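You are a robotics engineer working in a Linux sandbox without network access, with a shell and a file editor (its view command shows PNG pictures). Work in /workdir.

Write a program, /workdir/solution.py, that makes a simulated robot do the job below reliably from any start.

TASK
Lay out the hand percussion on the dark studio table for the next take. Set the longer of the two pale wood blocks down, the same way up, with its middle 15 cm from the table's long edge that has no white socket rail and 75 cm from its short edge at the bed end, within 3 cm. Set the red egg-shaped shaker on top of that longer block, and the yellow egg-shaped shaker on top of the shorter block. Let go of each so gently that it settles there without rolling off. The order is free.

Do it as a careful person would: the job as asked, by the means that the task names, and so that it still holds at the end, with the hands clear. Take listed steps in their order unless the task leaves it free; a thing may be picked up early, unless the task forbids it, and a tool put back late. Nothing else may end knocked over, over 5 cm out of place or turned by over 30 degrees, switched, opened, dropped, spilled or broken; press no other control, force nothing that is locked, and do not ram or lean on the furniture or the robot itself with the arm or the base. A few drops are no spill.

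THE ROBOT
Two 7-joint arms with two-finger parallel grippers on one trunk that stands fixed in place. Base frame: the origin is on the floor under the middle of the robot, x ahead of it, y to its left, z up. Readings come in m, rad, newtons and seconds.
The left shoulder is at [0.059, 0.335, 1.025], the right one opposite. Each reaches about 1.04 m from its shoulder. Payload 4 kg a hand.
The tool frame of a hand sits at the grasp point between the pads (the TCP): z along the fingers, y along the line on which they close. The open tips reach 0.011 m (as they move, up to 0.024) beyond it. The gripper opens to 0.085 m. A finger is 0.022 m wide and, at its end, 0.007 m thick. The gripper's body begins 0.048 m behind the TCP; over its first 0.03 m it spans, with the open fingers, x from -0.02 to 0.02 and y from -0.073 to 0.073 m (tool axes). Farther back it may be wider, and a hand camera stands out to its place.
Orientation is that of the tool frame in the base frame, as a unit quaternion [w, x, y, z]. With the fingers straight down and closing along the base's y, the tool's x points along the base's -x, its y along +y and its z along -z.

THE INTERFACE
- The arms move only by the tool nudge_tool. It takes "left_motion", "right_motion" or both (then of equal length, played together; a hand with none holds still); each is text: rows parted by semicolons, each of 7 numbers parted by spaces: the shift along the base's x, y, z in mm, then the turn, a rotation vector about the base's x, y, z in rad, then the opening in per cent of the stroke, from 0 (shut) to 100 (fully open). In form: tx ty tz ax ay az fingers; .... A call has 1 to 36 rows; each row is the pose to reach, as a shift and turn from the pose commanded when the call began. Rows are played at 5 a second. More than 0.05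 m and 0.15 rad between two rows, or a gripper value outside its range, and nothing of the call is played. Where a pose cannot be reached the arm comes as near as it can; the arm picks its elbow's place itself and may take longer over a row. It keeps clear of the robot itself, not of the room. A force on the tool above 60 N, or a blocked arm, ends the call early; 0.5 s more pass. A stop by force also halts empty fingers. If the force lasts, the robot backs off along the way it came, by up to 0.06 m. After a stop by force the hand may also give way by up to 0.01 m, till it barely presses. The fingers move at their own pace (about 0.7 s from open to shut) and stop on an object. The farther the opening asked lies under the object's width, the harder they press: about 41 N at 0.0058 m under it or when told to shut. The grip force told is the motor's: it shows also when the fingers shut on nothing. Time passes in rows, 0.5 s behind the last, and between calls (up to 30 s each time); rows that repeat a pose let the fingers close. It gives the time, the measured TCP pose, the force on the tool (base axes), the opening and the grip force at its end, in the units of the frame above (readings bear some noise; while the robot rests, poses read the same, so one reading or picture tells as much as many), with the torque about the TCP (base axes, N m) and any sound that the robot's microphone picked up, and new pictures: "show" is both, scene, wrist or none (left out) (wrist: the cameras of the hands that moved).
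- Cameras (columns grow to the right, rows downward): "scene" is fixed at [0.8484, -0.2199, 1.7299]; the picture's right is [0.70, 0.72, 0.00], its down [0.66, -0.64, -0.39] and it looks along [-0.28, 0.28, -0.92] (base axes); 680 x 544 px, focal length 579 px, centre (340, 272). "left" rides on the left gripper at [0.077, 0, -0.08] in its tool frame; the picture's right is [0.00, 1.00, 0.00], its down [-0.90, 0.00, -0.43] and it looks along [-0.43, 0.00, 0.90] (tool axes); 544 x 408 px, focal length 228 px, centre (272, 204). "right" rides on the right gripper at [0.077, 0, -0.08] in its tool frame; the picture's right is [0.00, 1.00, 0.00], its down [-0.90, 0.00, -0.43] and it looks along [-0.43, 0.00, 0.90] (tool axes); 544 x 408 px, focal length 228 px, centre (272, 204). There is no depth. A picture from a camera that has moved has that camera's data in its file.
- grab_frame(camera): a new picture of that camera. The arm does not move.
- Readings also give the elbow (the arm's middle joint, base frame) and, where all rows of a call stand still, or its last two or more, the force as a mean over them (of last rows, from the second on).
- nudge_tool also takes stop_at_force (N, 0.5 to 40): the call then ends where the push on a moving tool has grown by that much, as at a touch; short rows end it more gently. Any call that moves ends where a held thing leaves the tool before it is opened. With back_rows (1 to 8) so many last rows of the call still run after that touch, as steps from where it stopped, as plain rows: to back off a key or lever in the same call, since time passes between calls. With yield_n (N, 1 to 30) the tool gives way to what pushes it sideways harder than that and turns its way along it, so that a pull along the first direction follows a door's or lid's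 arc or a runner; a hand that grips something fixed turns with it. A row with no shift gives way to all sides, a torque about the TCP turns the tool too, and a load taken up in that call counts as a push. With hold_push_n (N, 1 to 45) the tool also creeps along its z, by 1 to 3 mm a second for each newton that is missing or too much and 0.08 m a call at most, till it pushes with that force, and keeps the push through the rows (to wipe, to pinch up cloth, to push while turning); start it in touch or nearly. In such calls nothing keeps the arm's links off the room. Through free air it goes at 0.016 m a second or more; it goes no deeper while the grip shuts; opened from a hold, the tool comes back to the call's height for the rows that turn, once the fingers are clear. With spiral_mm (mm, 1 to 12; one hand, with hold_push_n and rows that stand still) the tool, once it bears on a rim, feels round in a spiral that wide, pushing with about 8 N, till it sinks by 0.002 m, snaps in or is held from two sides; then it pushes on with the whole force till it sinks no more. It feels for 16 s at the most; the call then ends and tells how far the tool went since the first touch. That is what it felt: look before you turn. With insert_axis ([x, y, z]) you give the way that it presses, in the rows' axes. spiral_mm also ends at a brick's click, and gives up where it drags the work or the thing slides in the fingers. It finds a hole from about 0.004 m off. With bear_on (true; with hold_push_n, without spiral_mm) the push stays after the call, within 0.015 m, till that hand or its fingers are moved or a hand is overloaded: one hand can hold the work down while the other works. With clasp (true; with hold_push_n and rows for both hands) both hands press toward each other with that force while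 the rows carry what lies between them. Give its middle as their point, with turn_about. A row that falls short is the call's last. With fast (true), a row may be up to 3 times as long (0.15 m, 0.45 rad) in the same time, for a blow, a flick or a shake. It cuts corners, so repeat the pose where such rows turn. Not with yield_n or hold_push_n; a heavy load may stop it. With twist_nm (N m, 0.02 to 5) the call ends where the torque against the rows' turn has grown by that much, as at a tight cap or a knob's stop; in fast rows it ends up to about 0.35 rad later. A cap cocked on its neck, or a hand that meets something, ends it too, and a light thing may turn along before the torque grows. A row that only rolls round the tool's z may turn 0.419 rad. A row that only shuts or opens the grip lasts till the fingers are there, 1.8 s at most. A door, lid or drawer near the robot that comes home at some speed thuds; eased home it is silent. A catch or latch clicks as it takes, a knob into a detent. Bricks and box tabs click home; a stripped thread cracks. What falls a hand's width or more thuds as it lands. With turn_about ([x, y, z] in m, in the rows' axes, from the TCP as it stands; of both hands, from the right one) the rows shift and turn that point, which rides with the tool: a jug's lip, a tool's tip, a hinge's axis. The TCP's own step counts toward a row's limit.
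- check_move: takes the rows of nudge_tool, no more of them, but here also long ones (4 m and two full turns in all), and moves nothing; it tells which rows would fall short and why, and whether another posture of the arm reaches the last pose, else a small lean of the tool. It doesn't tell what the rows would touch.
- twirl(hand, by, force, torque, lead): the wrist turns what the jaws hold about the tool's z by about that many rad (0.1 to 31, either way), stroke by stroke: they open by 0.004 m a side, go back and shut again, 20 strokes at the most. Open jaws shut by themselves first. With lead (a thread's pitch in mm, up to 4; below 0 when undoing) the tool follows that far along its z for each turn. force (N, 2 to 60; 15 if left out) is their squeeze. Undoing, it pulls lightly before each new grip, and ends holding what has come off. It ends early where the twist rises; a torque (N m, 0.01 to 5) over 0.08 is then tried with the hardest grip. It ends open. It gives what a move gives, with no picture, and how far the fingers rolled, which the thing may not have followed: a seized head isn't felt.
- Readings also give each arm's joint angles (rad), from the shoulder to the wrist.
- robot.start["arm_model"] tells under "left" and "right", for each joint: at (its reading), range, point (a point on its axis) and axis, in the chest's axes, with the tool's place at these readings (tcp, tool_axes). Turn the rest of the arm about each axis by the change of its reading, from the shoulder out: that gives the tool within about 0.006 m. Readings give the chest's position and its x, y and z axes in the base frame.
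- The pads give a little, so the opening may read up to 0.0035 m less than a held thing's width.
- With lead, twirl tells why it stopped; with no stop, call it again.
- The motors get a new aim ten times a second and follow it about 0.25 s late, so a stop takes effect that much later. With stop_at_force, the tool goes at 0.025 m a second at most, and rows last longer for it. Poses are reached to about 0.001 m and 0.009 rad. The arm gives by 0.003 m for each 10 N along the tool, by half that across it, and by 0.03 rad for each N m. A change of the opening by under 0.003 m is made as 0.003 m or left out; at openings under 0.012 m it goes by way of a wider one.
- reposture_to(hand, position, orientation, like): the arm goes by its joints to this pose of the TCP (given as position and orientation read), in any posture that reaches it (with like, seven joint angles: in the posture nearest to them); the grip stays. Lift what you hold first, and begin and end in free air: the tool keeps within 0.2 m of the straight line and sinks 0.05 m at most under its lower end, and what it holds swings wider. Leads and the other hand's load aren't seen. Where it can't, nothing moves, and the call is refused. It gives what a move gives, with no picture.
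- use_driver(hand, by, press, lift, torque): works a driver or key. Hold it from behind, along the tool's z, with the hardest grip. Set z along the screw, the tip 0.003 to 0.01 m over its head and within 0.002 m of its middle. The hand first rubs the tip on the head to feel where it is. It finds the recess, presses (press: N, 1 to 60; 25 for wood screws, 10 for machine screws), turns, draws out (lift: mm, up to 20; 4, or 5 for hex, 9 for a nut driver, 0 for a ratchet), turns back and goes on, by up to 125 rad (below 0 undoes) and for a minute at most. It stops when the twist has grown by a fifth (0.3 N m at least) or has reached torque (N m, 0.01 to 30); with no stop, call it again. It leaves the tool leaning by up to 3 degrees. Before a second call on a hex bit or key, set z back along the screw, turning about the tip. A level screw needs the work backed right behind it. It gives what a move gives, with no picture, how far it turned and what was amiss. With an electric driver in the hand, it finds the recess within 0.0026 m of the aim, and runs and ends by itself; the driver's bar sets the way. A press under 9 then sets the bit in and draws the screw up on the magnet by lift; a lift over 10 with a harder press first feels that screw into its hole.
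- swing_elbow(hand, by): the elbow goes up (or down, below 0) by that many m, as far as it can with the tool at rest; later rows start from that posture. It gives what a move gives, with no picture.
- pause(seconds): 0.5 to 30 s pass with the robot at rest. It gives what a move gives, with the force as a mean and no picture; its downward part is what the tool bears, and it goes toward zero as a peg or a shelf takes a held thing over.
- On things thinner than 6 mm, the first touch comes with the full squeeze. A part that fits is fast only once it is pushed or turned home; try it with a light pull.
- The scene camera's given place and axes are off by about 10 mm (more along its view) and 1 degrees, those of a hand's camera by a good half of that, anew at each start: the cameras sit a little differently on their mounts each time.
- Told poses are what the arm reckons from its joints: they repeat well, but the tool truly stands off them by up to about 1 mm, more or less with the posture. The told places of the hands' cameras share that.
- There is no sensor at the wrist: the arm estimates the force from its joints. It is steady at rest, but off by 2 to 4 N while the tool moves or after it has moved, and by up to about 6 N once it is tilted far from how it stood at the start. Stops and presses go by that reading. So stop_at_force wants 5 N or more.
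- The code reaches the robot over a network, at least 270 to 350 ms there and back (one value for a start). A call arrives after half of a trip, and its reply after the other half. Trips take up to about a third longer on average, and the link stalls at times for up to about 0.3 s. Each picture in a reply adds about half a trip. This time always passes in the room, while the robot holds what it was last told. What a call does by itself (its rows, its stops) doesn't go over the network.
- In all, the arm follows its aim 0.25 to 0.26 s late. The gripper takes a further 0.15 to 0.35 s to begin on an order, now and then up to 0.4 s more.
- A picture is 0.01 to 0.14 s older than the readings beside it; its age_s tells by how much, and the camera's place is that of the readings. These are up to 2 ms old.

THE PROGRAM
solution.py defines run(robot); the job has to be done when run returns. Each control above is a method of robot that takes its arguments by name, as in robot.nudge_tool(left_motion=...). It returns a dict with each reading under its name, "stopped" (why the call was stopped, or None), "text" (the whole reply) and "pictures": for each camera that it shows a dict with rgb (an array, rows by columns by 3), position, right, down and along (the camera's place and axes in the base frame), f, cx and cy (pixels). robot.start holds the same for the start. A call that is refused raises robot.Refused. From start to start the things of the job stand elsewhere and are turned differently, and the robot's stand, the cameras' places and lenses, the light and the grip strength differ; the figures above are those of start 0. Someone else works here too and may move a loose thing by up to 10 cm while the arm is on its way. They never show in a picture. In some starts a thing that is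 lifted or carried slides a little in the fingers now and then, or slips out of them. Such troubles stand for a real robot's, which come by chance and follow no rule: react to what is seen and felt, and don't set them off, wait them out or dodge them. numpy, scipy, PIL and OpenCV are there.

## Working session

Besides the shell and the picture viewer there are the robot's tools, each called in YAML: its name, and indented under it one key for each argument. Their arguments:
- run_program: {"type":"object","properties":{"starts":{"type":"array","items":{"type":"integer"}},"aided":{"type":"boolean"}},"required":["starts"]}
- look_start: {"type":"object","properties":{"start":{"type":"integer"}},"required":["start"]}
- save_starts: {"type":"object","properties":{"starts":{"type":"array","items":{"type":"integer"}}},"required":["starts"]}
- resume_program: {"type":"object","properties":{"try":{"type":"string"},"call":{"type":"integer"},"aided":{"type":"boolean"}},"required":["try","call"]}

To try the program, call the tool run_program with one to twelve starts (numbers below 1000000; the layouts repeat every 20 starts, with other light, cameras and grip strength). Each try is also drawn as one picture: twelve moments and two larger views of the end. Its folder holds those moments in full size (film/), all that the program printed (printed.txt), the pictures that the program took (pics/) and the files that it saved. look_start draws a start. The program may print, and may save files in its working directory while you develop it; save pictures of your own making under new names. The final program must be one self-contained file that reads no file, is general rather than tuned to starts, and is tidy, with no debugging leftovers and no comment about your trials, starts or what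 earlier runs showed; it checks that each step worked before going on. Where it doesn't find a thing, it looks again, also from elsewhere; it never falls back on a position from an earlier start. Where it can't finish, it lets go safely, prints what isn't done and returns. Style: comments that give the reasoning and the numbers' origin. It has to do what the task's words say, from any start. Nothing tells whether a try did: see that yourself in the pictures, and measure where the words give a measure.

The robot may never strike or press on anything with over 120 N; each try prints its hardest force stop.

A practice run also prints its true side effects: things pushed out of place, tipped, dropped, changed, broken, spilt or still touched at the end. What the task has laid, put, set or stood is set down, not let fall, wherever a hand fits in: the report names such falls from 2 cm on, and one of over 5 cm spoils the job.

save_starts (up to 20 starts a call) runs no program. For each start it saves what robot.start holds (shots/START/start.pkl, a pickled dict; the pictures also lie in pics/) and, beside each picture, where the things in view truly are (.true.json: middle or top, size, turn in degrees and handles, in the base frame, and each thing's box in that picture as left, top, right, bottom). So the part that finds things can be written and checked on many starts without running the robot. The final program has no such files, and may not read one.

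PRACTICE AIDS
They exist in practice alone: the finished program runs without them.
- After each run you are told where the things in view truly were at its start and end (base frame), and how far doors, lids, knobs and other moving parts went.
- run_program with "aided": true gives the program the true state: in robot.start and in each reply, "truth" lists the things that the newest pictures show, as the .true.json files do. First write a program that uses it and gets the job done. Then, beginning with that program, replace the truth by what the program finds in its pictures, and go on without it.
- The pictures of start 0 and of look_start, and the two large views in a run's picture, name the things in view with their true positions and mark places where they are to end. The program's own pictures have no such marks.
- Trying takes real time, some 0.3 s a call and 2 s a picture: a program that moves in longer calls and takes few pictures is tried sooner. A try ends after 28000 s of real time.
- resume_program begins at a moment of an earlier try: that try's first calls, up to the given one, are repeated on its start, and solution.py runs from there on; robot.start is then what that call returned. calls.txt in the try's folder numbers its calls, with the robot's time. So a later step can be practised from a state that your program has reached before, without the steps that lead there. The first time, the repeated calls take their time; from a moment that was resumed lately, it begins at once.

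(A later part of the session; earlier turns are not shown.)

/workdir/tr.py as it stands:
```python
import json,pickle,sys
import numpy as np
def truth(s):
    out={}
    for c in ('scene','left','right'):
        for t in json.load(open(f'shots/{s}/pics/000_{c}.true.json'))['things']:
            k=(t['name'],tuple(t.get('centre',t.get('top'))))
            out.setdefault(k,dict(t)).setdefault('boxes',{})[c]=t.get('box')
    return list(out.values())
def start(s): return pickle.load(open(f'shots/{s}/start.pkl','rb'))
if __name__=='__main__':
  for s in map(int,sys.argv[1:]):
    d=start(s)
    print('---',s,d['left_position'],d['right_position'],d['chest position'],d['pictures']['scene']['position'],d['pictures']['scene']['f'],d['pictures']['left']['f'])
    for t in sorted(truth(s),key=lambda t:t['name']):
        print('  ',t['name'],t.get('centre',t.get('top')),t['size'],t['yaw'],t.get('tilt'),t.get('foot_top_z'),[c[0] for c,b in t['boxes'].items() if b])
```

View /tmp/sc0.png

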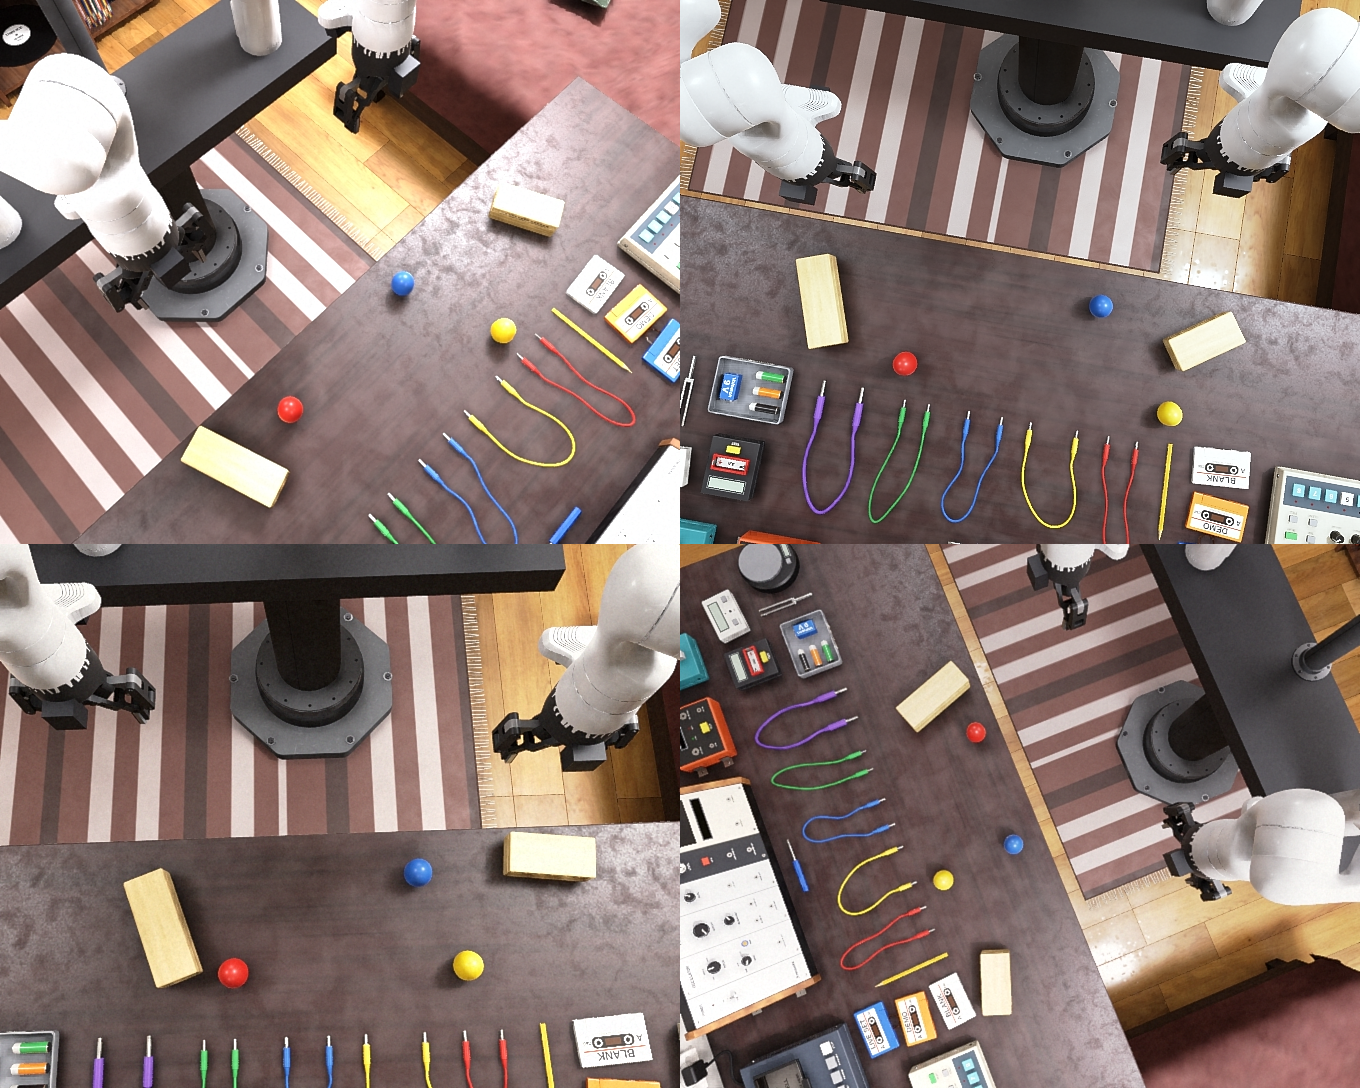

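View /tmp/sc1.png

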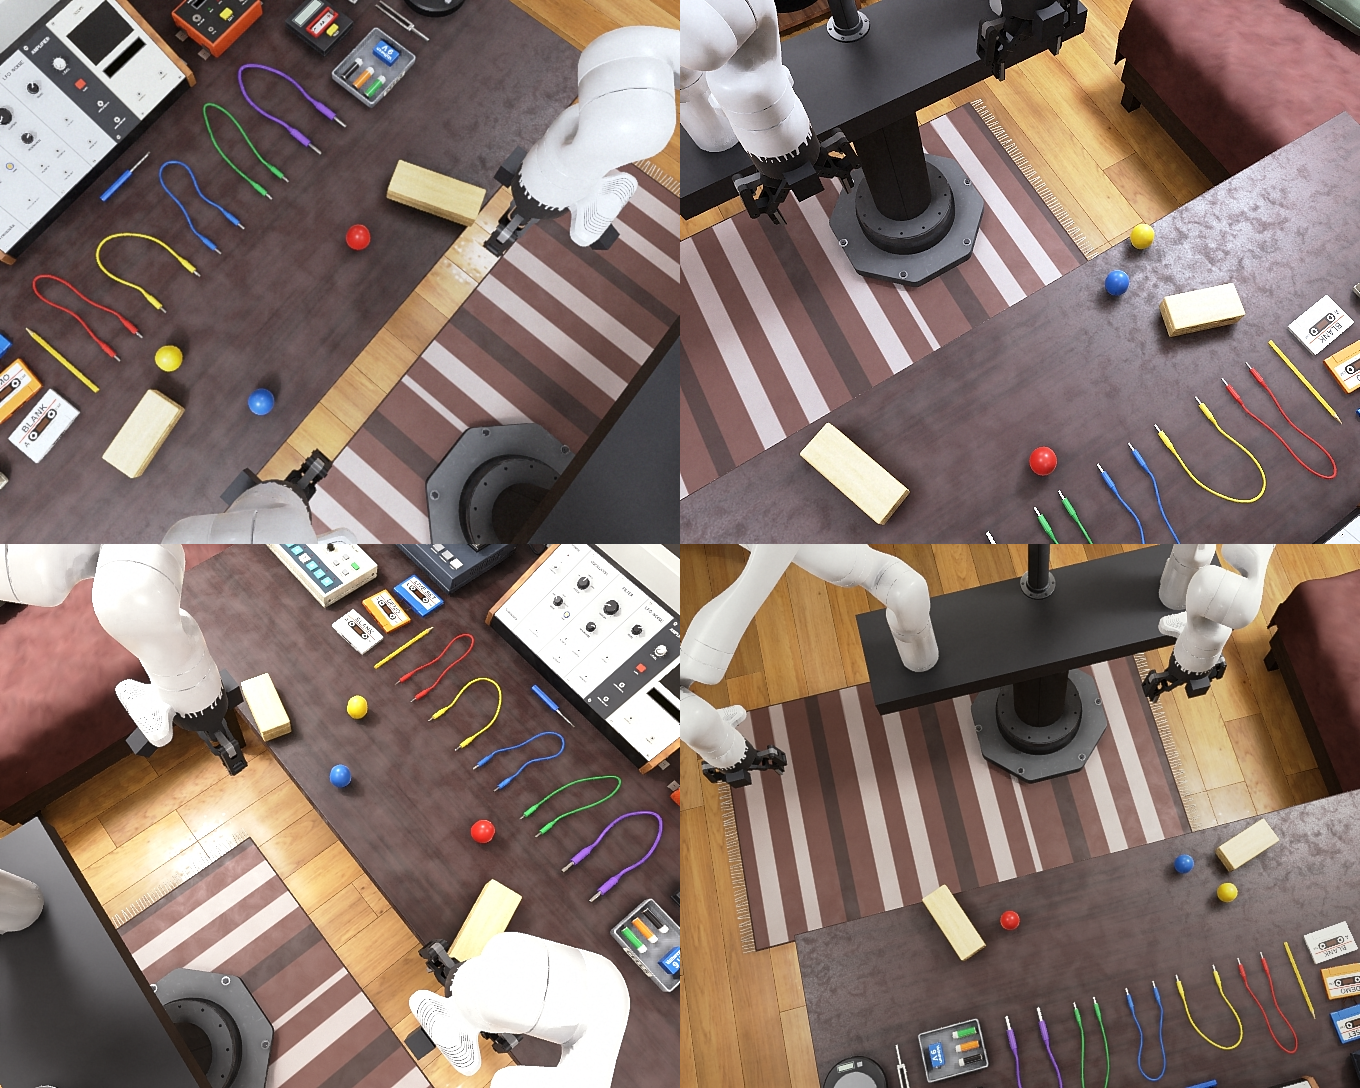

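View /tmp/sc2.png

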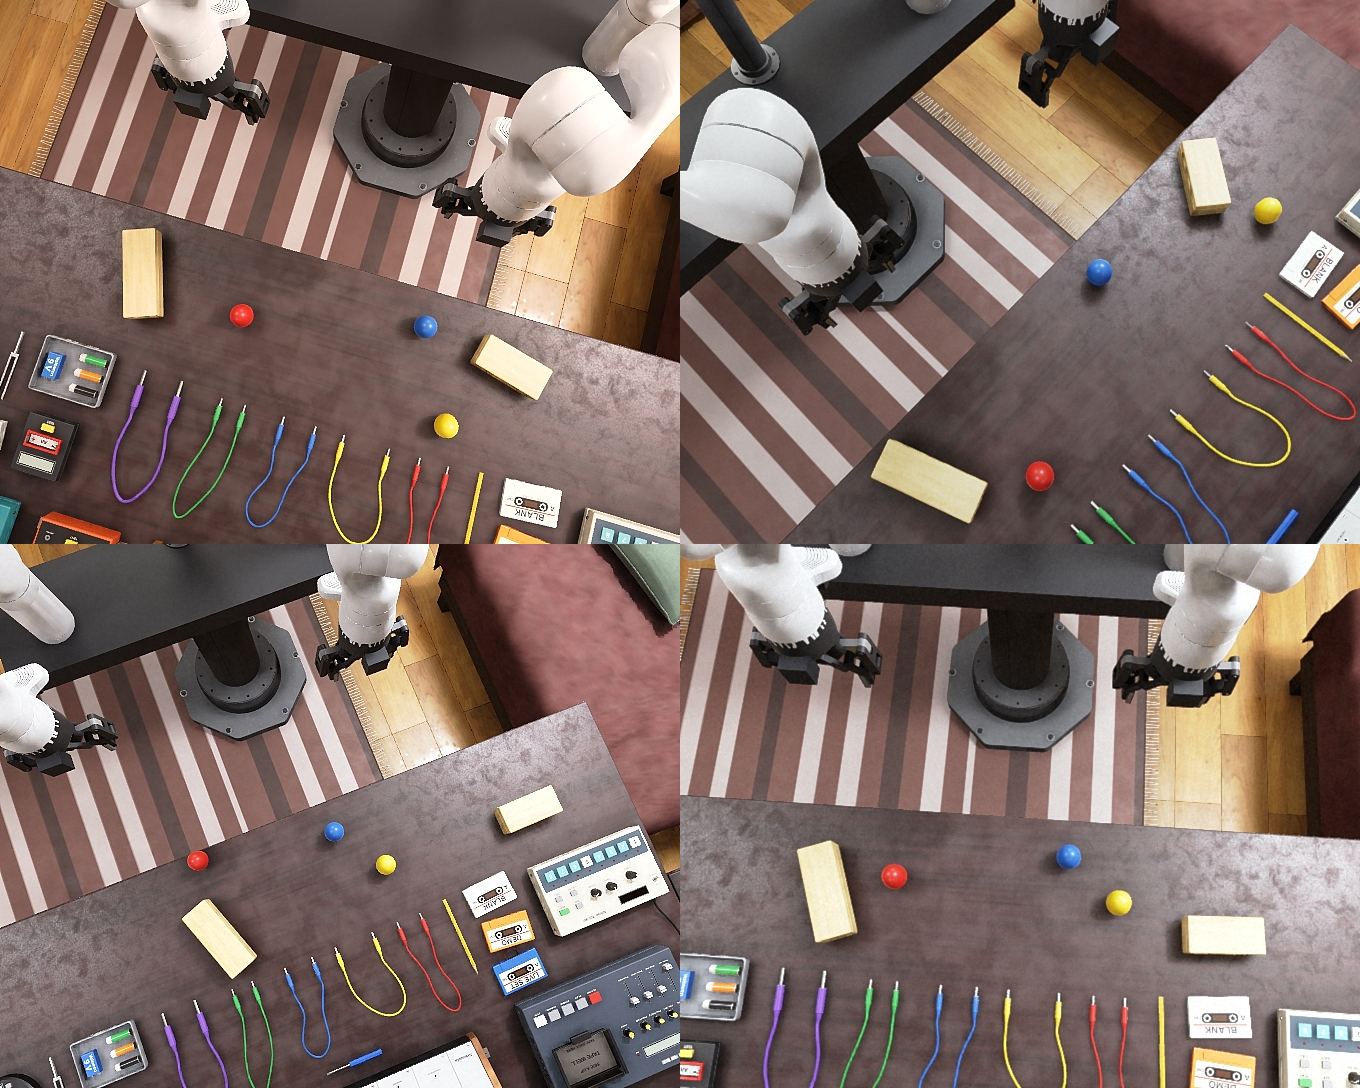

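View /tmp/sc3.png

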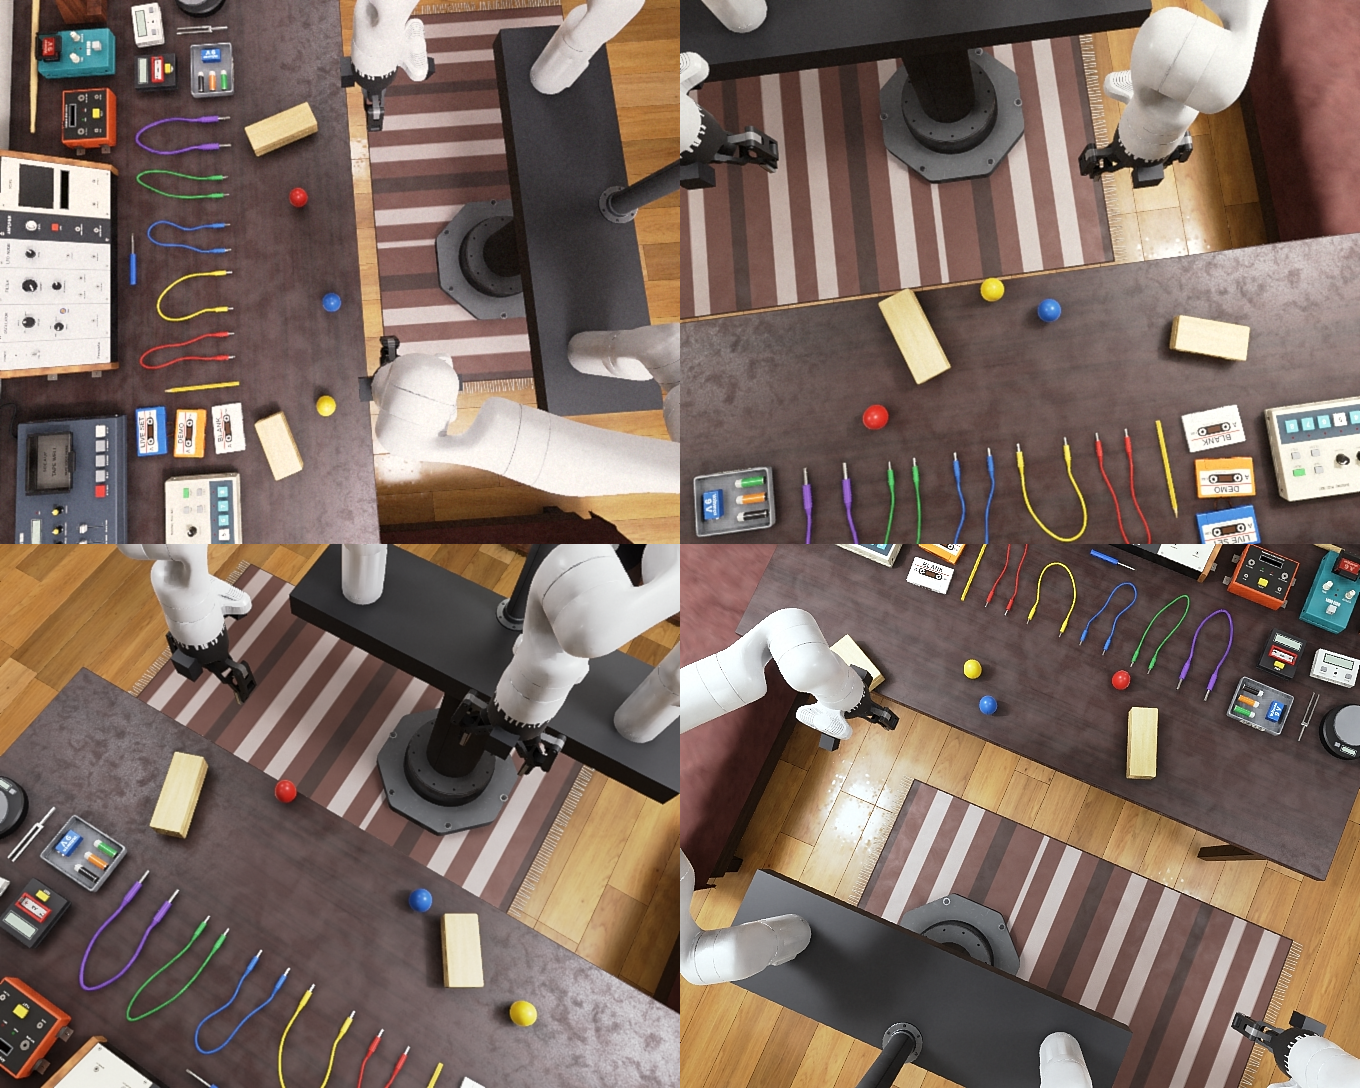

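View /tmp/sc4.png

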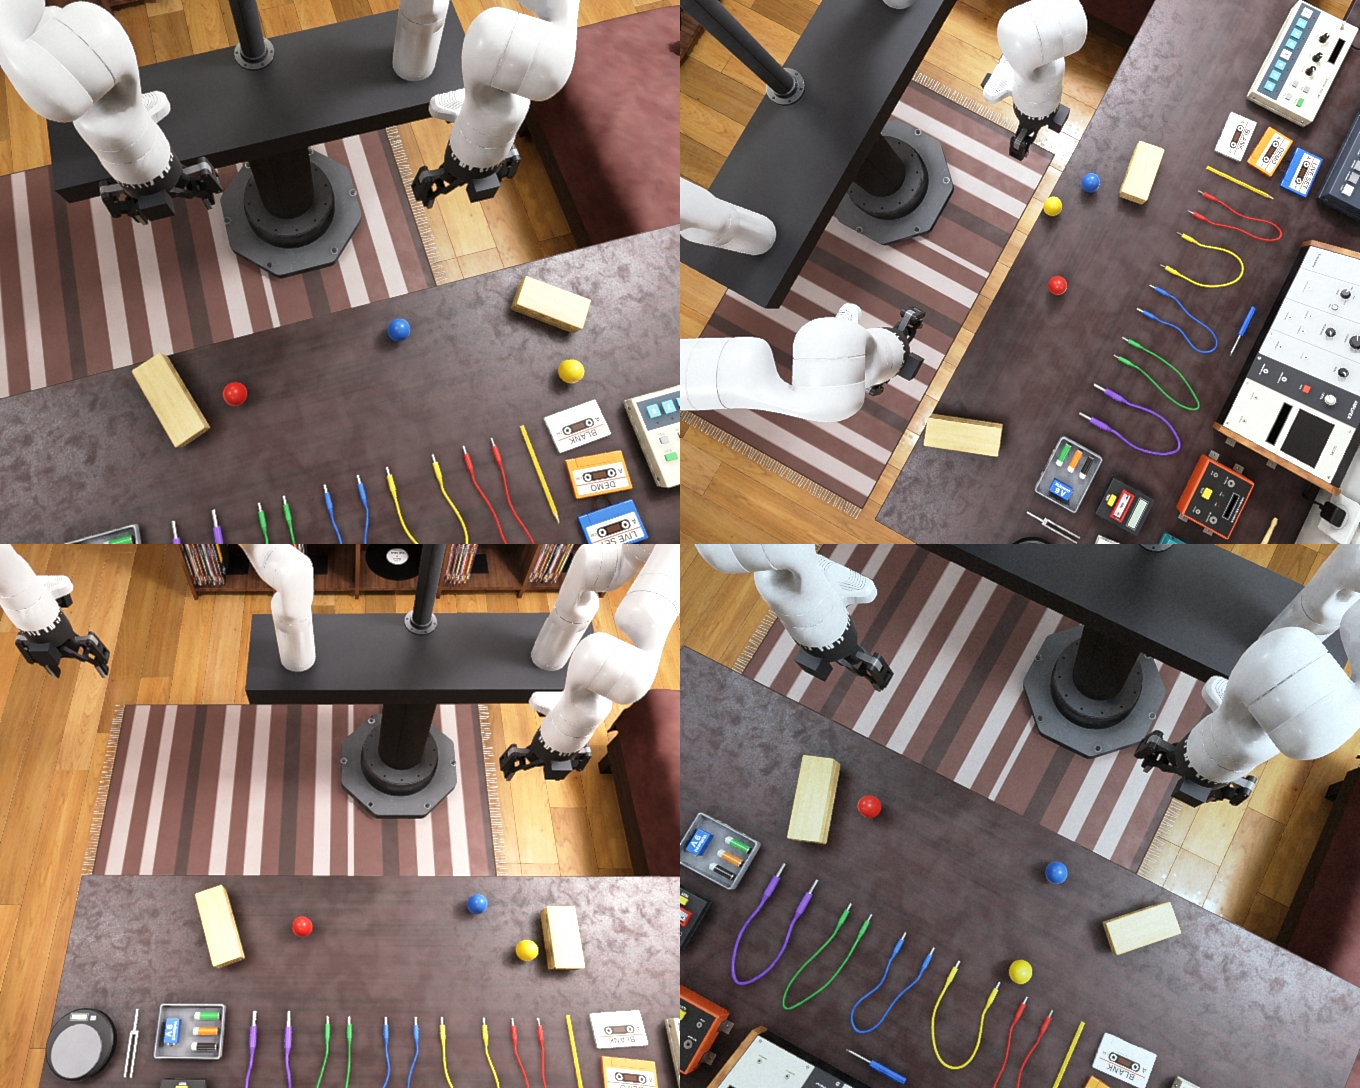

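```bash
cd /workdir; python3 -c "
from tr import *
from PIL import Image
im=Image.new('RGB',(1500,900))
k=0
for s in (0,2,5,9,14):
  for t in truth(s):
    if t['name']=='wood block':
      b=t['boxes']['scene']; c=((b[0]+b[2])//2,(b[1]+b[3])//2)
      im.paste(Image.fromarray(start(s)['pictures']['scene']['rgb']).crop((c[0]-62,c[1]-62,c[0]+63,c[1]+63)).resize((300,300),Image.BICUBIC),((k%5)*300,(k//5)*300));k+=1
for s,cam in ((0,'right'),(1,'right'),(4,'left'),(5,'left'),(13,'right')):
  for t in truth(s):
    if t['name']=='wood block' and t['boxes'].get(cam) and (t['size'][0]>0.15)==(cam=='right'):
      b=t['boxes'][cam]; c=((b[0]+b[2])//2,(b[1]+b[3])//2)
      im.paste(Image.fromarray(start(s)['pictures'][cam]['rgb']).crop((c[0]-62,c[1]-62,c[0]+63,c[1]+63)).resize((300,300),Image.BICUBIC),((k%5)*300,(k//5)*300));k+=1
im.save('/tmp/a.png')
for s in range(20):
  d=start(s);print(s,d['left_orientation'],d['right_orientation'],d['left_joint angles'],d['right_joint angles'])
"
```

```text
0 [0.0, 0.001, 1.0, -0.001] [0.001, 0.0, 1.0, 0.001] [-0.134, 0.464, -0.66, 1.408, 0.283, 1.365, 2.613] [-0.155, 0.527, -0.805, 1.332, 0.375, 1.433, 2.512]
1 [0.0, 0.0, 1.0, 0.0] [0.0, 0.0, 1.0, 0.001] [-0.29, 0.382, -0.667, 1.55, 0.243, 1.293, 2.733] [-0.387, 0.756, -1.0, 1.36, 0.63, 1.358, 2.529]
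2 [0.001, 0.001, 1.0, 0.0] [0.001, 0.001, 1.0, 0.0] [-0.464, 0.691, -0.902, 1.382, 0.541, 1.325, 2.69] [-0.278, 0.55, -0.848, 1.555, 0.428, 1.23, 2.498]
3 [-0.001, 0.001, 1.0, 0.0] [0.001, 0.001, 1.0, 0.002] [-0.452, 0.482, -1.021, 1.464, 0.412, 1.424, 2.566] [-0.377, 0.583, -1.077, 1.449, 0.511, 1.41, 2.431]
4 [0.0, 0.0, 1.0, 0.0] [0.0, 0.0, 1.0, 0.0] [-0.489, 0.639, -1.257, 1.484, 0.606, 1.457, 2.367] [-0.361, 0.532, -0.956, 1.513, 0.443, 1.326, 2.503]
5 [0.0, 0.0, 1.0, 0.0] [0.0, 0.0, 1.0, 0.0] [0.052, 0.424, -0.717, 1.422, 0.278, 1.396, 2.368] [-0.422, 0.473, -0.941, 1.531, 0.386, 1.337, 2.587]
6 [0.0, 0.0, 1.0, 0.0] [0.0, 0.0, 1.0, 0.0] [-0.435, 0.543, -1.035, 1.545, 0.476, 1.326, 2.489] [-0.321, 0.689, -0.932, 1.433, 0.559, 1.299, 2.491]
7 [0.0, 0.001, 1.0, -0.001] [0.0, 0.0, 1.0, 0.0] [-0.044, 0.374, -0.757, 1.445, 0.255, 1.422, 2.426] [-0.969, 0.464, -0.12, 1.536, 0.059, 1.145, -2.306]
8 [0.0, 0.0, 1.0, 0.0] [0.0, 0.0, 1.0, -0.001] [0.047, 0.583, -0.641, 1.281, 0.342, 1.384, 2.473] [-0.628, 0.674, -1.393, 1.567, 0.668, 1.464, 2.34]
9 [0.001, -0.001, 1.0, -0.001] [0.0, 0.0, 1.0, 0.001] [-0.073, 0.431, -0.559, 1.353, 0.225, 1.421, 2.662] [-0.113, 0.541, -0.768, 1.335, 0.37, 1.41, 2.499]
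10 [0.0, 0.0, 1.0, 0.0] [0.0, 0.0, 1.0, 0.001] [-0.166, 0.454, -0.663, 1.447, 0.281, 1.337, 2.627] [-0.616, 0.665, -1.381, 1.553, 0.656, 1.466, 2.347]
11 [0.0, 0.0, 1.0, 0.0] [0.001, 0.001, 1.0, 0.0] [-0.117, 0.394, -0.517, 1.473, 0.197, 1.325, 2.728] [-0.29, 0.51, -0.913, 1.393, 0.401, 1.431, 2.525]
12 [0.0, 0.0, 1.0, -0.001] [0.0, 0.0, 1.0, 0.001] [-0.578, 0.572, -0.944, 1.431, 0.463, 1.37, 2.761] [-0.045, 0.562, -0.709, 1.33, 0.36, 1.377, 2.487]
13 [0.001, 0.0, 1.0, -0.001] [0.0, 0.001, 1.0, 0.002] [-0.571, 0.766, -1.183, 1.435, 0.709, 1.407, 2.519] [-0.412, 0.559, -1.101, 1.424, 0.494, 1.456, 2.459]
14 [0.0, 0.001, 1.0, 0.0] [0.0, -0.001, 1.0, 0.001] [0.035, 0.426, -0.726, 1.459, 0.284, 1.363, 2.368] [-0.6, 0.682, -1.061, 1.492, 0.604, 1.321, 2.628]
15 [0.0, 0.0, 1.0, 0.001] [-0.001, -0.002, 1.0, 0.0] [-0.552, 0.817, -1.257, 1.405, 0.773, 1.461, 2.461] [-0.639, 0.099, 0.122, 1.714, -0.01, 1.33, -2.374]
16 [0.0, 0.0, 1.0, 0.0] [-0.001, 0.0, 1.0, 0.0] [-0.435, 0.541, -1.033, 1.539, 0.473, 1.332, 2.492] [-0.15, 0.319, -0.77, 1.543, 0.223, 1.374, 2.503]
17 [0.0, 0.0, 1.0, 0.0] [0.001, 0.001, 1.0, 0.0] [0.161, 0.637, -0.506, 1.337, 0.309, 1.244, 2.459] [-0.698, 0.682, -1.182, 1.482, 0.634, 1.398, 2.63]
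18 [0.0, 0.0, 1.0, -0.001] [0.0, 0.001, 1.0, 0.0] [0.052, 0.557, -0.515, 1.428, 0.278, 1.23, 2.546] [-0.761, 0.398, 0.278, 1.363, -0.108, 1.395, -2.108]
19 [0.0, 0.001, 1.0, 0.001] [0.0, 0.0, 1.0, 0.0] [-0.178, 0.452, -0.686, 1.424, 0.288, 1.367, 2.625] [-0.478, 0.723, -1.066, 1.374, 0.627, 1.403, 2.564]
```

View /tmp/a.png

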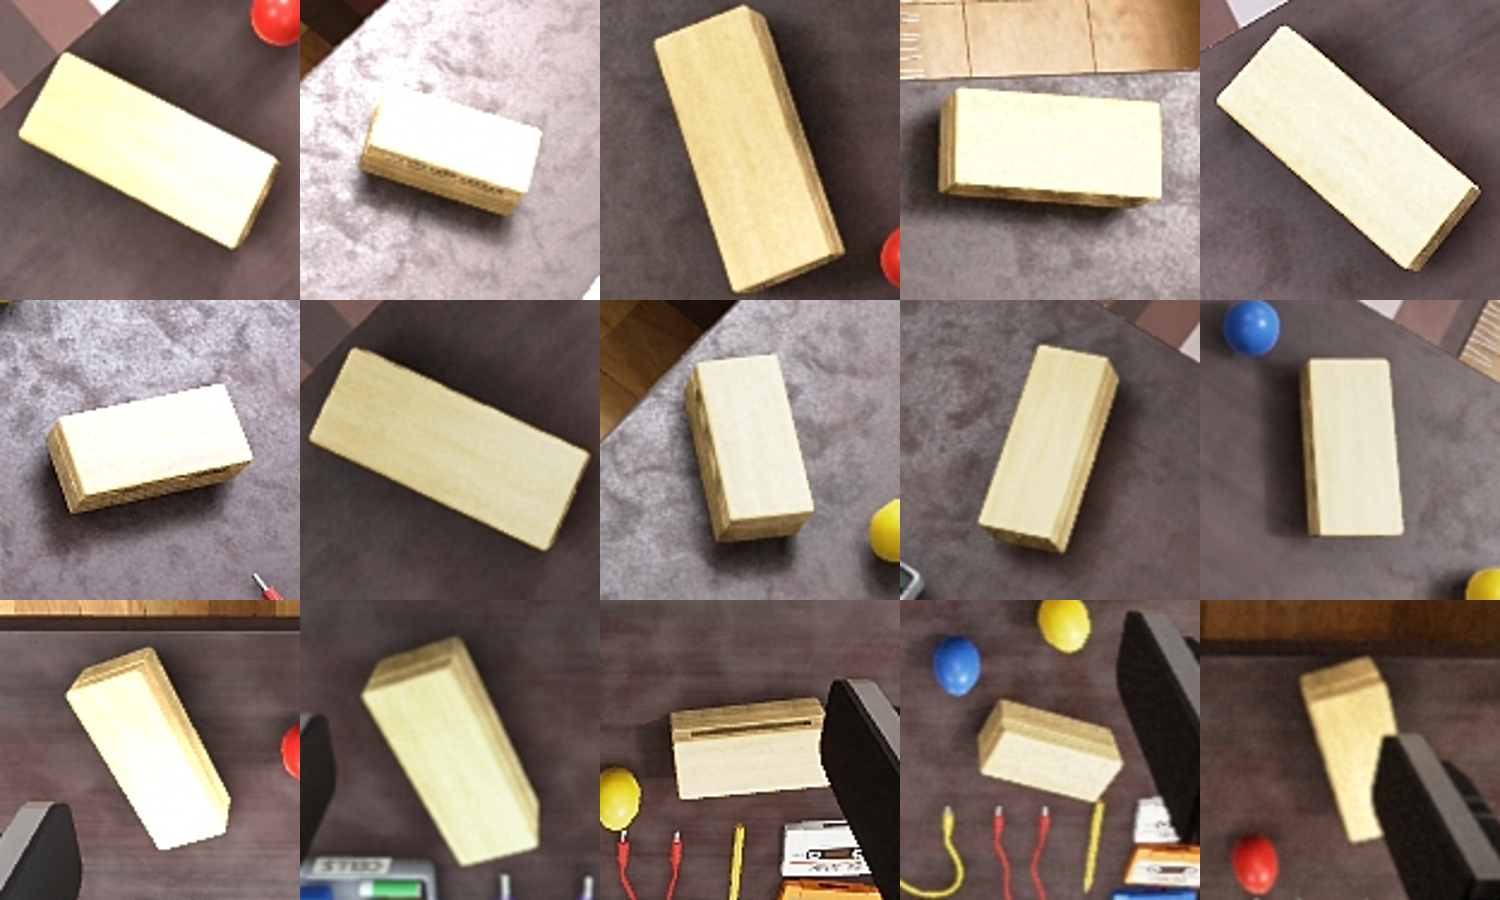

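```bash
cd /workdir; python3 -c "
from tr import *
from PIL import Image,ImageDraw
from scipy.spatial.transform import Rotation as R
im=Image.new('RGB',(1500,1000))
k=0
for s,h in ((0,'left'),(6,'left'),(12,'right'),(15,'left'),(18,'right'),(17,'left')):
  d=start(s);p=d['pictures']['scene']
  def pr(X):
    v=np.array(X)-p['position'];return np.array([p['cx']+p['f']*(v@p['right'])/(v@p['along']),p['cy']+p['f']*(v@p['down'])/(v@p['along'])])
  c=pr(np.array(d[h+'_position'])+[0,0,0.08]).astype(int)
  a=Image.fromarray((255*(p['rgb']/255.)**0.6).astype('uint8')).crop((c[0]-83,c[1]-83,c[0]+84,c[1]+84)).resize((500,500),Image.BICUBIC)
  dr=ImageDraw.Draw(a)
  for X,col in ((d[h+'_position'],'red'),(d['pictures'][h]['position'],'lime')):
    u=(pr(X)-c+83)*3;dr.ellipse([u[0]-4,u[1]-4,u[0]+4,u[1]+4],fill=col)
  im.paste(a,((k%3)*500,(k//3)*500));k+=1
im.save('/tmp/a.png')
"
```

```text
(no output)
```

View /tmp/a.png

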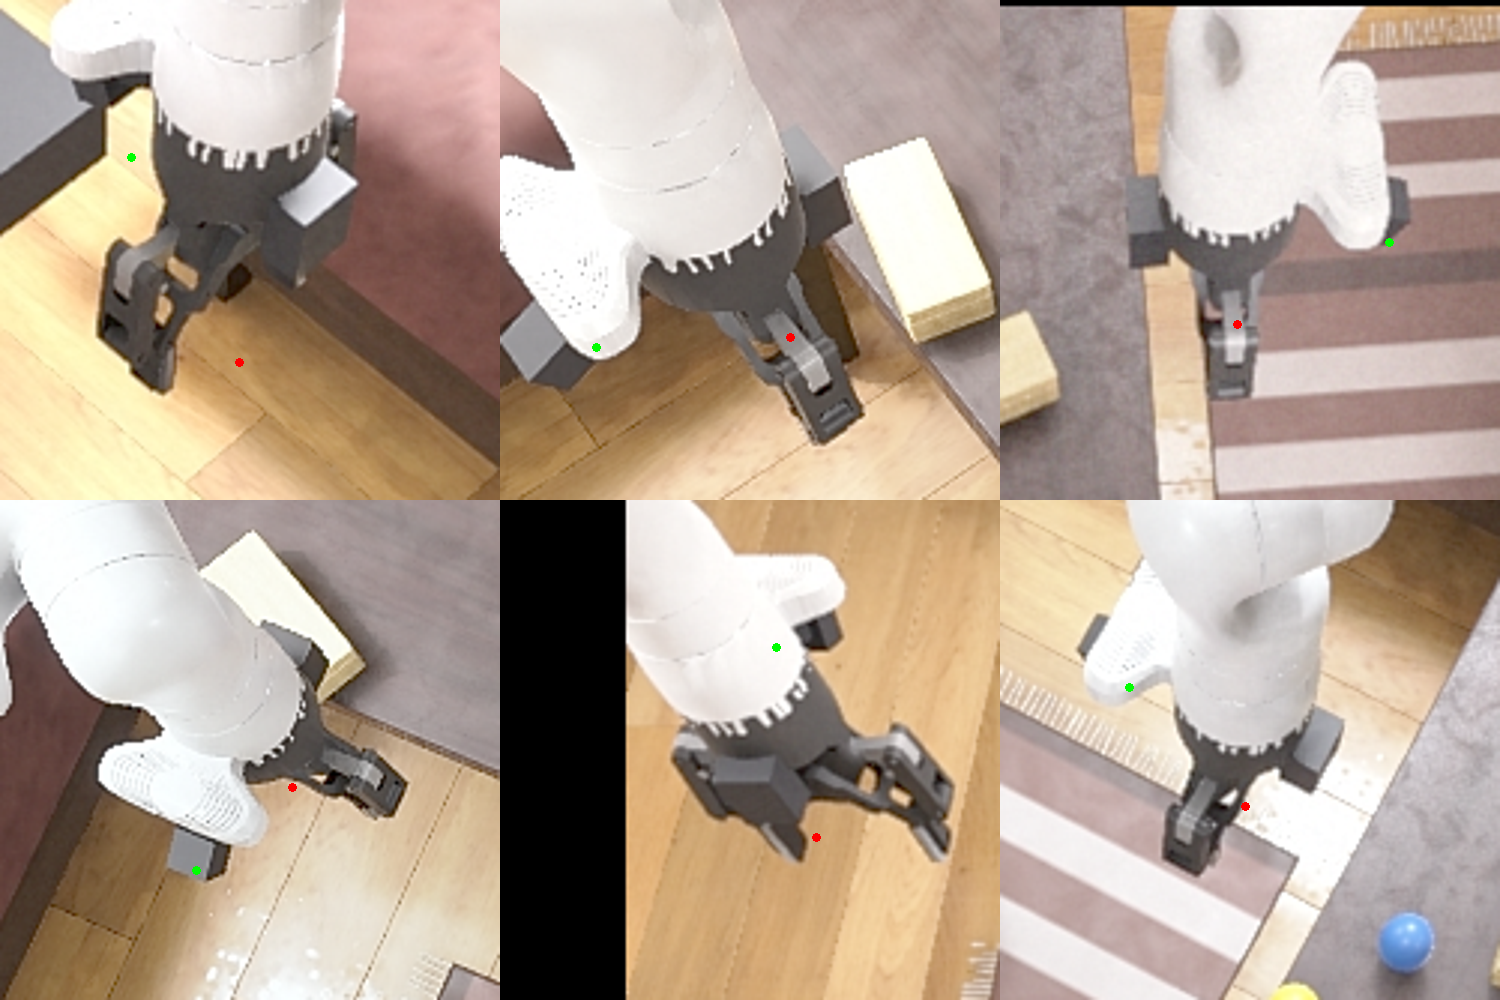

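```bash
cd /workdir; python3 -c "
from tr import *
from PIL import Image,ImageDraw
im=Image.new('RGB',(1632,816))
for k,(s,h) in enumerate(((1,'left'),(2,'left'),(7,'right'),(12,'left'),(13,'right'),(15,'left'))):
  im.paste(Image.fromarray(start(s)['pictures'][h]['rgb']),((k%3)*544,(k//3)*408))
im.save('/tmp/a.png')
"
```

```text
(no output)
```

View /tmp/a.png

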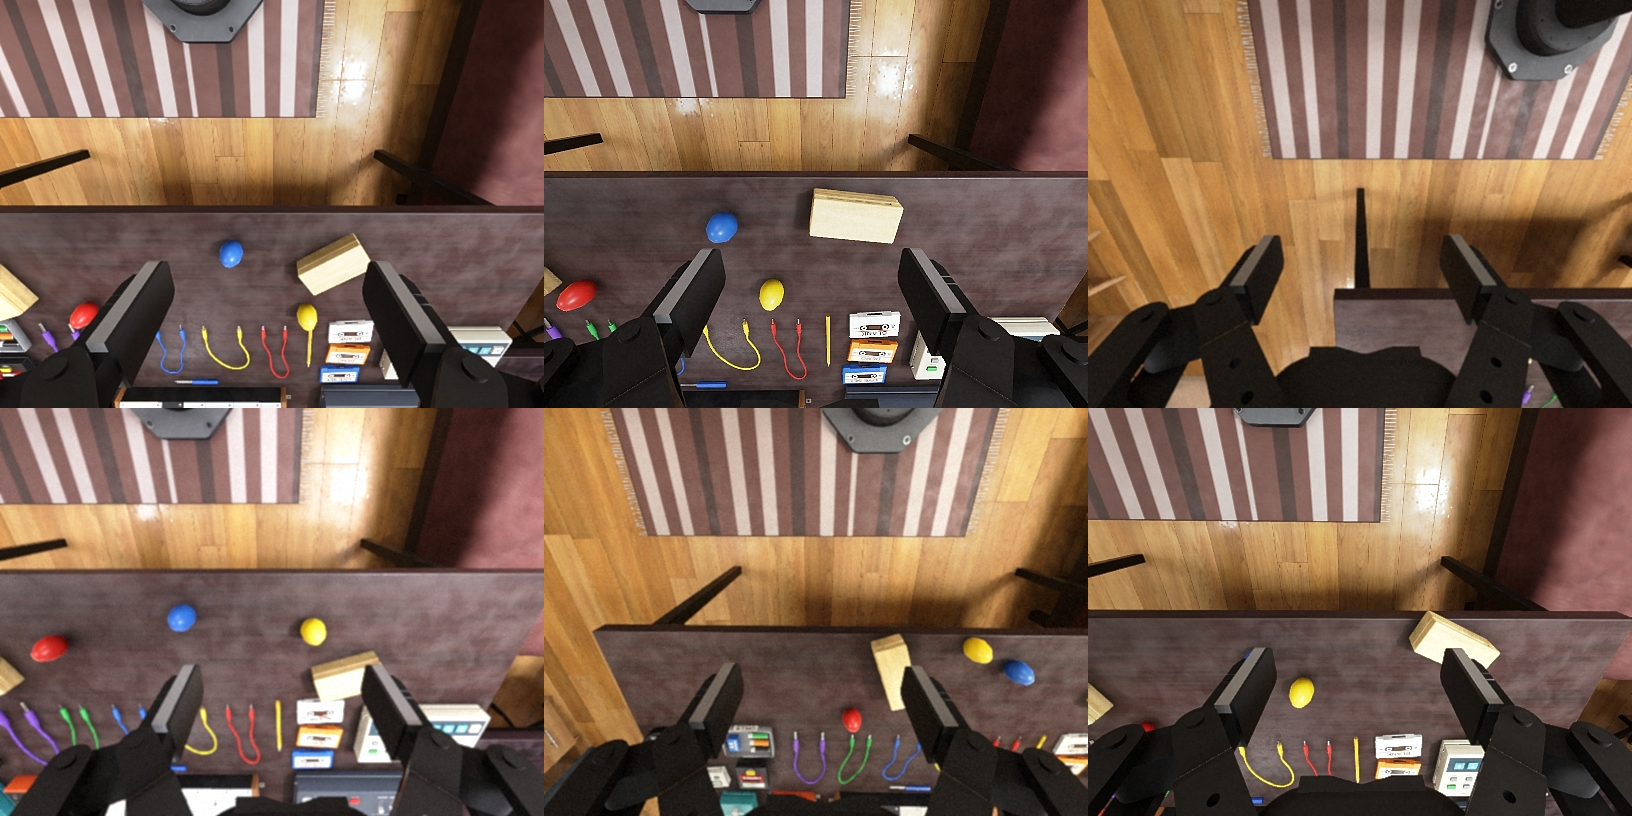

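```bash
cd /workdir; mkdir -p dev; cat > dev/base.py <<'E'
import math, pickle, time
import numpy as np, cv2
from scipy.spatial.transform import Rotation as Rot
DOWN=np.diag([1.,-1.,-1.])
def ori(heading,tilt): return Rot.from_euler('ZY',[heading,-tilt]).as_matrix()@DOWN
def qmat(q): return Rot.from_quat([q[1],q[2],q[3],q[0]]).as_matrix()
LOG=[]
class Bot:
    def __init__(s,robot):
        s.r=robot; s.last=robot.start; s.grip={'left':100,'right':100}; s.truth=robot.start.get('truth')
    def pose(s,h): return np.array(s.last[h+'_position']),qmat(s.last[h+'_orientation'])
    def note(s,rep,tag):
        s.last=rep
        if rep.get('pictures'):
            LOG.append((tag,{k:v for k,v in rep.items() if k!='arm_model'}))
    def save(s): pickle.dump(LOG,open('log.pkl','wb'))
    def rows(s,h,poses,grips=None):
        p0,R0=s.pose(h); out=[]
        for i,(p,R) in enumerate(poses):
            g=s.grip[h] if grips is None else grips[i]
            out.append(' '.join('%.4f'%v for v in [*(1000*(p-p0)),*Rot.from_matrix(R@R0.T).as_rotvec(),g]))
        return '; '.join(out)
    def play(s,h,poses,grips=None,tag='',**kw):
        rep=s.r.nudge_tool(**{h+'_motion':s.rows(h,poses,grips)},**kw)
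        if grips is not None: s.grip[h]=grips[-1]
        s.note(rep,tag)
        p,R=s.pose(h)
        print(tag,h,'t',rep['t'],'err',np.round(1000*(p-poses[-1][0]),1),round(float(Rot.from_matrix(R@poses[-1][1].T).magnitude()),3),'F',rep[h+'_ft_force'],'op',rep[h+'_opening'],rep[h+'_grasp_force'],'q',rep[h+'_joint angles'],rep['stopped'])
        return rep
    def line(s,h,p,R=None,step=0.04,turn=0.13):
        p0,R0=s.pose(h); R=R0 if R is None else R; p=np.array(p,float)
        rv=Rot.from_matrix(R@R0.T).as_rotvec()
        n=max(1,math.ceil(max(np.linalg.norm(p-p0)/step,np.linalg.norm(rv)/turn)))
        return [(p0+(p-p0)*i/n,Rot.from_rotvec(rv*i/n).as_matrix()@R0) for i in range(1,n+1)]
    def go(s,h,p,R=None,step=0.04,tag='',**kw):
        P=s.line(h,p,R,step)
        while len(P)>35:
            s.play(h,P[:30]); P=P[30:]
        return s.play(h,P+[P[-1]],tag=tag,**kw)
    def fingers(s,h,g,n=1,tag='',**kw):
        P=s.pose(h); g0=s.grip[h]
        return s.play(h,[P]*n,[g0+(g-g0)*(i+1)/n for i in range(n)],tag=tag,**kw)
    def flip(s,h):
        p,R=s.pose(h); q7=s.last[h+'_joint angles'][6]
        m=s.r.start['arm_model'][h]
        sg=-np.sign(q7)*np.sign(m['axis'][6][2])
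        P=[(p,Rot.from_rotvec([0,0,sg*3.1*i/24]).as_matrix()@R) for i in range(1,25)]
        s.play(h,P,tag='flip')
E
cat > dev/e1.py <<'E'
def run(robot):
    b=Bot(robot); D=math.radians
    T=robot.start['truth']; print(T)
    try:
        for h in ('left','right'):
            p,R=b.pose(h); b.go(h,[0.52,0.3 if h=='left' else -0.3,1.03],tag='up')
            b.flip(h)
        b.go('left',[0.62,0.33,1.0],ori(0,D(25)),tag='sv',show='both')
        print(b.last['text'])
        b.go('left',[0.62,0.66,1.0],ori(D(30),D(25)),tag='sv',show='both')
        b.go('left',[0.60,0.70,0.92],ori(D(60),D(25)),tag='sv',show='both')
        b.go('left',[0.62,0.33,1.0],ori(0,D(25)),tag='sv')
        b.go('right',[0.62,-0.28,1.0],ori(0,D(25)),tag='sv',show='both')
        # hand geometry: right hand looks at left hand
        b.go('left',[0.55,0.12,0.98],ori(0,0),tag='geo')
        b.go('right',[0.55,-0.10,1.10],ori(D(90),D(85)),tag='geo',show='wrist')
        b.fingers('left',50); b.note(robot.grab_frame(camera='right'),'geo50')
        print(b.last['text'])
        b.go('left',[0.55,0.12,0.98],ori(D(-90),0),tag='geo'); b.note(robot.grab_frame(camera='right'),'geo50')
        b.fingers('left',70); b.note(robot.grab_frame(camera='right'),'geo70')
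        b.fingers('left',100); b.note(robot.grab_frame(camera='right'),'geo100')
        P=b.line('left',[1.0,0.1,0.8],ori(0,0))
        print(robot.check_move(left_motion=b.rows('left',P)))
    finally: b.save()
E
cat dev/base.py dev/e1.py > solution.py
```

```text
(no output)
```

run_program:
  starts: [0]
  aided: true

```text
start 0: the program crashed; ended at 38 s after 13 calls; force stops 0; side effects: none; picture: runs/002_start0/film.png
truly, at the start (base frame, m): wood block middle [0.697, -0.288, 0.746], turned 20.0 degrees; studio table front top [0.73, 0.01, 0.725], turned 0.0 degrees; egg shaker middle [0.692, -0.166, 0.752], turned -46.0 degrees; egg shaker middle [0.853, 0.191, 0.752], turned 40.0 degrees; wood block middle [0.73, 0.411, 0.746], turned 25.0 degrees; egg shaker middle [0.67, 0.13, 0.752], turned 0.0 degrees
truly, at the end (base frame, m): wood block middle [0.697, -0.288, 0.746], turned 20.0 degrees; studio table front top [0.73, 0.01, 0.725], turned 0.0 degrees; egg shaker middle [0.692, -0.166, 0.752], turned -46.0 degrees; egg shaker middle [0.853, 0.191, 0.752], turned 40.0 degrees; wood block middle [0.73, 0.411, 0.746], turned 25.0 degrees; egg shaker middle [0.67, 0.13, 0.752], turned 0.0 degrees
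truly, parts that move: drum machine step eight button slides from 0 (shut) to 3 (open) mm: -0 at the start, -0 to -0 on the way, -0 at the end; drum machine step seven button slides from 0 (shut) to 3 (open) mm: -0 at the start, -0 to -0 on the way, -0 at the end; drum machine step six button slides from 0 (shut) to 3 (open) mm: -0 at the start, -0 to -0 on the way, -0 at the end; drum machine step three button slides from 0 (shut) to 3 (open) mm: -0 at the start, -0 to -0 on the way, -0 at the end; drum machine step two button slides from 0 (shut) to 3 (open) mm: -0 at the start, -0 to -0 on the way, -0 at the end; drum machine step four button slides from 0 (shut) to 3 (open) mm: -0 at the start, -0 to -0 on the way, -0 at the end; drum machine step one button slides from 0 (shut) to 3 (open) mm: -0 at the start, -0 to -0 on the way, -0 at the end; drum machine step five button slides from 0 (shut) to 3 (open) mm: -0 at the start, -0 to -0 on the way, -0 at the end
_ft_force: [1.1, 2.2, 0.2]
left_wrist_torque: [-0.24, 0.12, -0.18]
left_opening: 0.0853
left_grasp_force: 0.1
left_joint angles: [0.012, 0.36, 0.023, 1.663, -0.017, 0.689, 0.017]
left_elbow: [0.2081, 0.3339, 1.4189]
right_position: [0.5202, -0.2997, 1.0303]
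right_orientation: [0.002, 1.0, 0.023, -0.002]
right_ft_force: [0.2, -0.3, 0.4]
right_wrist_torque: [0.03, 0.07, -0.03]
right_opening: 0.0853
right_grasp_force: 0.0
right_joint angles: [-0.007, 0.387, -0.108, 1.428, 0.045, 1.332, -0.059]
right_elbow: [0.2179, -0.3372, 1.415]
left joints allow a turn about the tool's z of: [3.84, -4.014]
chest position: [-0.0001, 0.0, 1.0249]
chest axes: [[1.0, 0.0, 0.0], [0.0, 1.0, 0.0], [0.0, 0.0, 1.0]]
sv left t 20.1 err [-0.1  0.3  0.2] 0.003 F [-0.8, -1.8, 0.7] op 0.0853 0.0 q [-0.436, 0.555, 0.175, 1.351, -0.154, 0.81, 0.126] None
sv left t 22.5 err [ 0.3 -1.1  0.2] 0.003 F [-0.9, -2.7, -1.2] op 0.0853 0.0 q [-0.243, 0.702, 0.45, 1.408, -0.126, 0.696, -0.428] None
sv left t 26.2 err [-0.2  0.  -0.1] 0.004 F [-0.9, -1.3, -1.8] op 0.0853 0.0 q [0.03, 0.354, 0.047, 1.676, -0.035, 0.672, 0.031] None
sv right t 28.2 err [0.2 0.6 0.5] 0.007 F [-0.3, -1.4, -0.4] op 0.0853 0.0 q [0.056, 0.363, -0.077, 1.665, 0.119, 0.679, -0.197] None
geo left t 31.0 err [ 0.  -0.8  0.3] 0.004 F [-0.5, 0.8, 0.0] op 0.0853 0.1 q [0.417, 0.581, 0.019, 1.269, -0.007, 1.29, -0.398] None
geo right t 35.0 err [-0.2  0.4 -0.2] 0.006 F [0.2, 0.4, -3.7] op 0.0853 0.0 q [-0.813, 1.347, -1.569, 1.618, -0.11, 0.77, 1.491] None
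 left t 36.8 err [-0.1 -0.1 -0.1] 0.003 F [-1.0, 0.8, -0.2] op 0.0425 0.0 q [0.415, 0.579, 0.019, 1.271, -0.007, 1.29, -0.398] None
taken
Traceback (most recent call last):
  File "solution.py", line 67, in run
    b.go('left',[0.55,0.12,0.98],ori(D(-90),0),tag='geo'); b.note(robot.grab_frame(camera='right'),'geo50')
    ~~~~^^^^^^^^^^^^^^^^^^^^^^^^^^^^^^^^^^^^^^^^^^^^^^^^^
  File "solution.py", line 36, in go
    P=s.line(h,p,R,step)
  File "solution.py", line 31, in line
    p0,R0=s.pose(h); R=R0 if R is None else R; p=np.array(p,float)
          ~~~~~~^^^
  File "solution.py", line 11, in pose
    def pose(s,h): return np.array(s.last[h+'_position']),qmat(s.last[h+'_orientation'])
                                   ~~~~~~^^^^^^^^^^^^^^^
KeyError: 'left_position'
```

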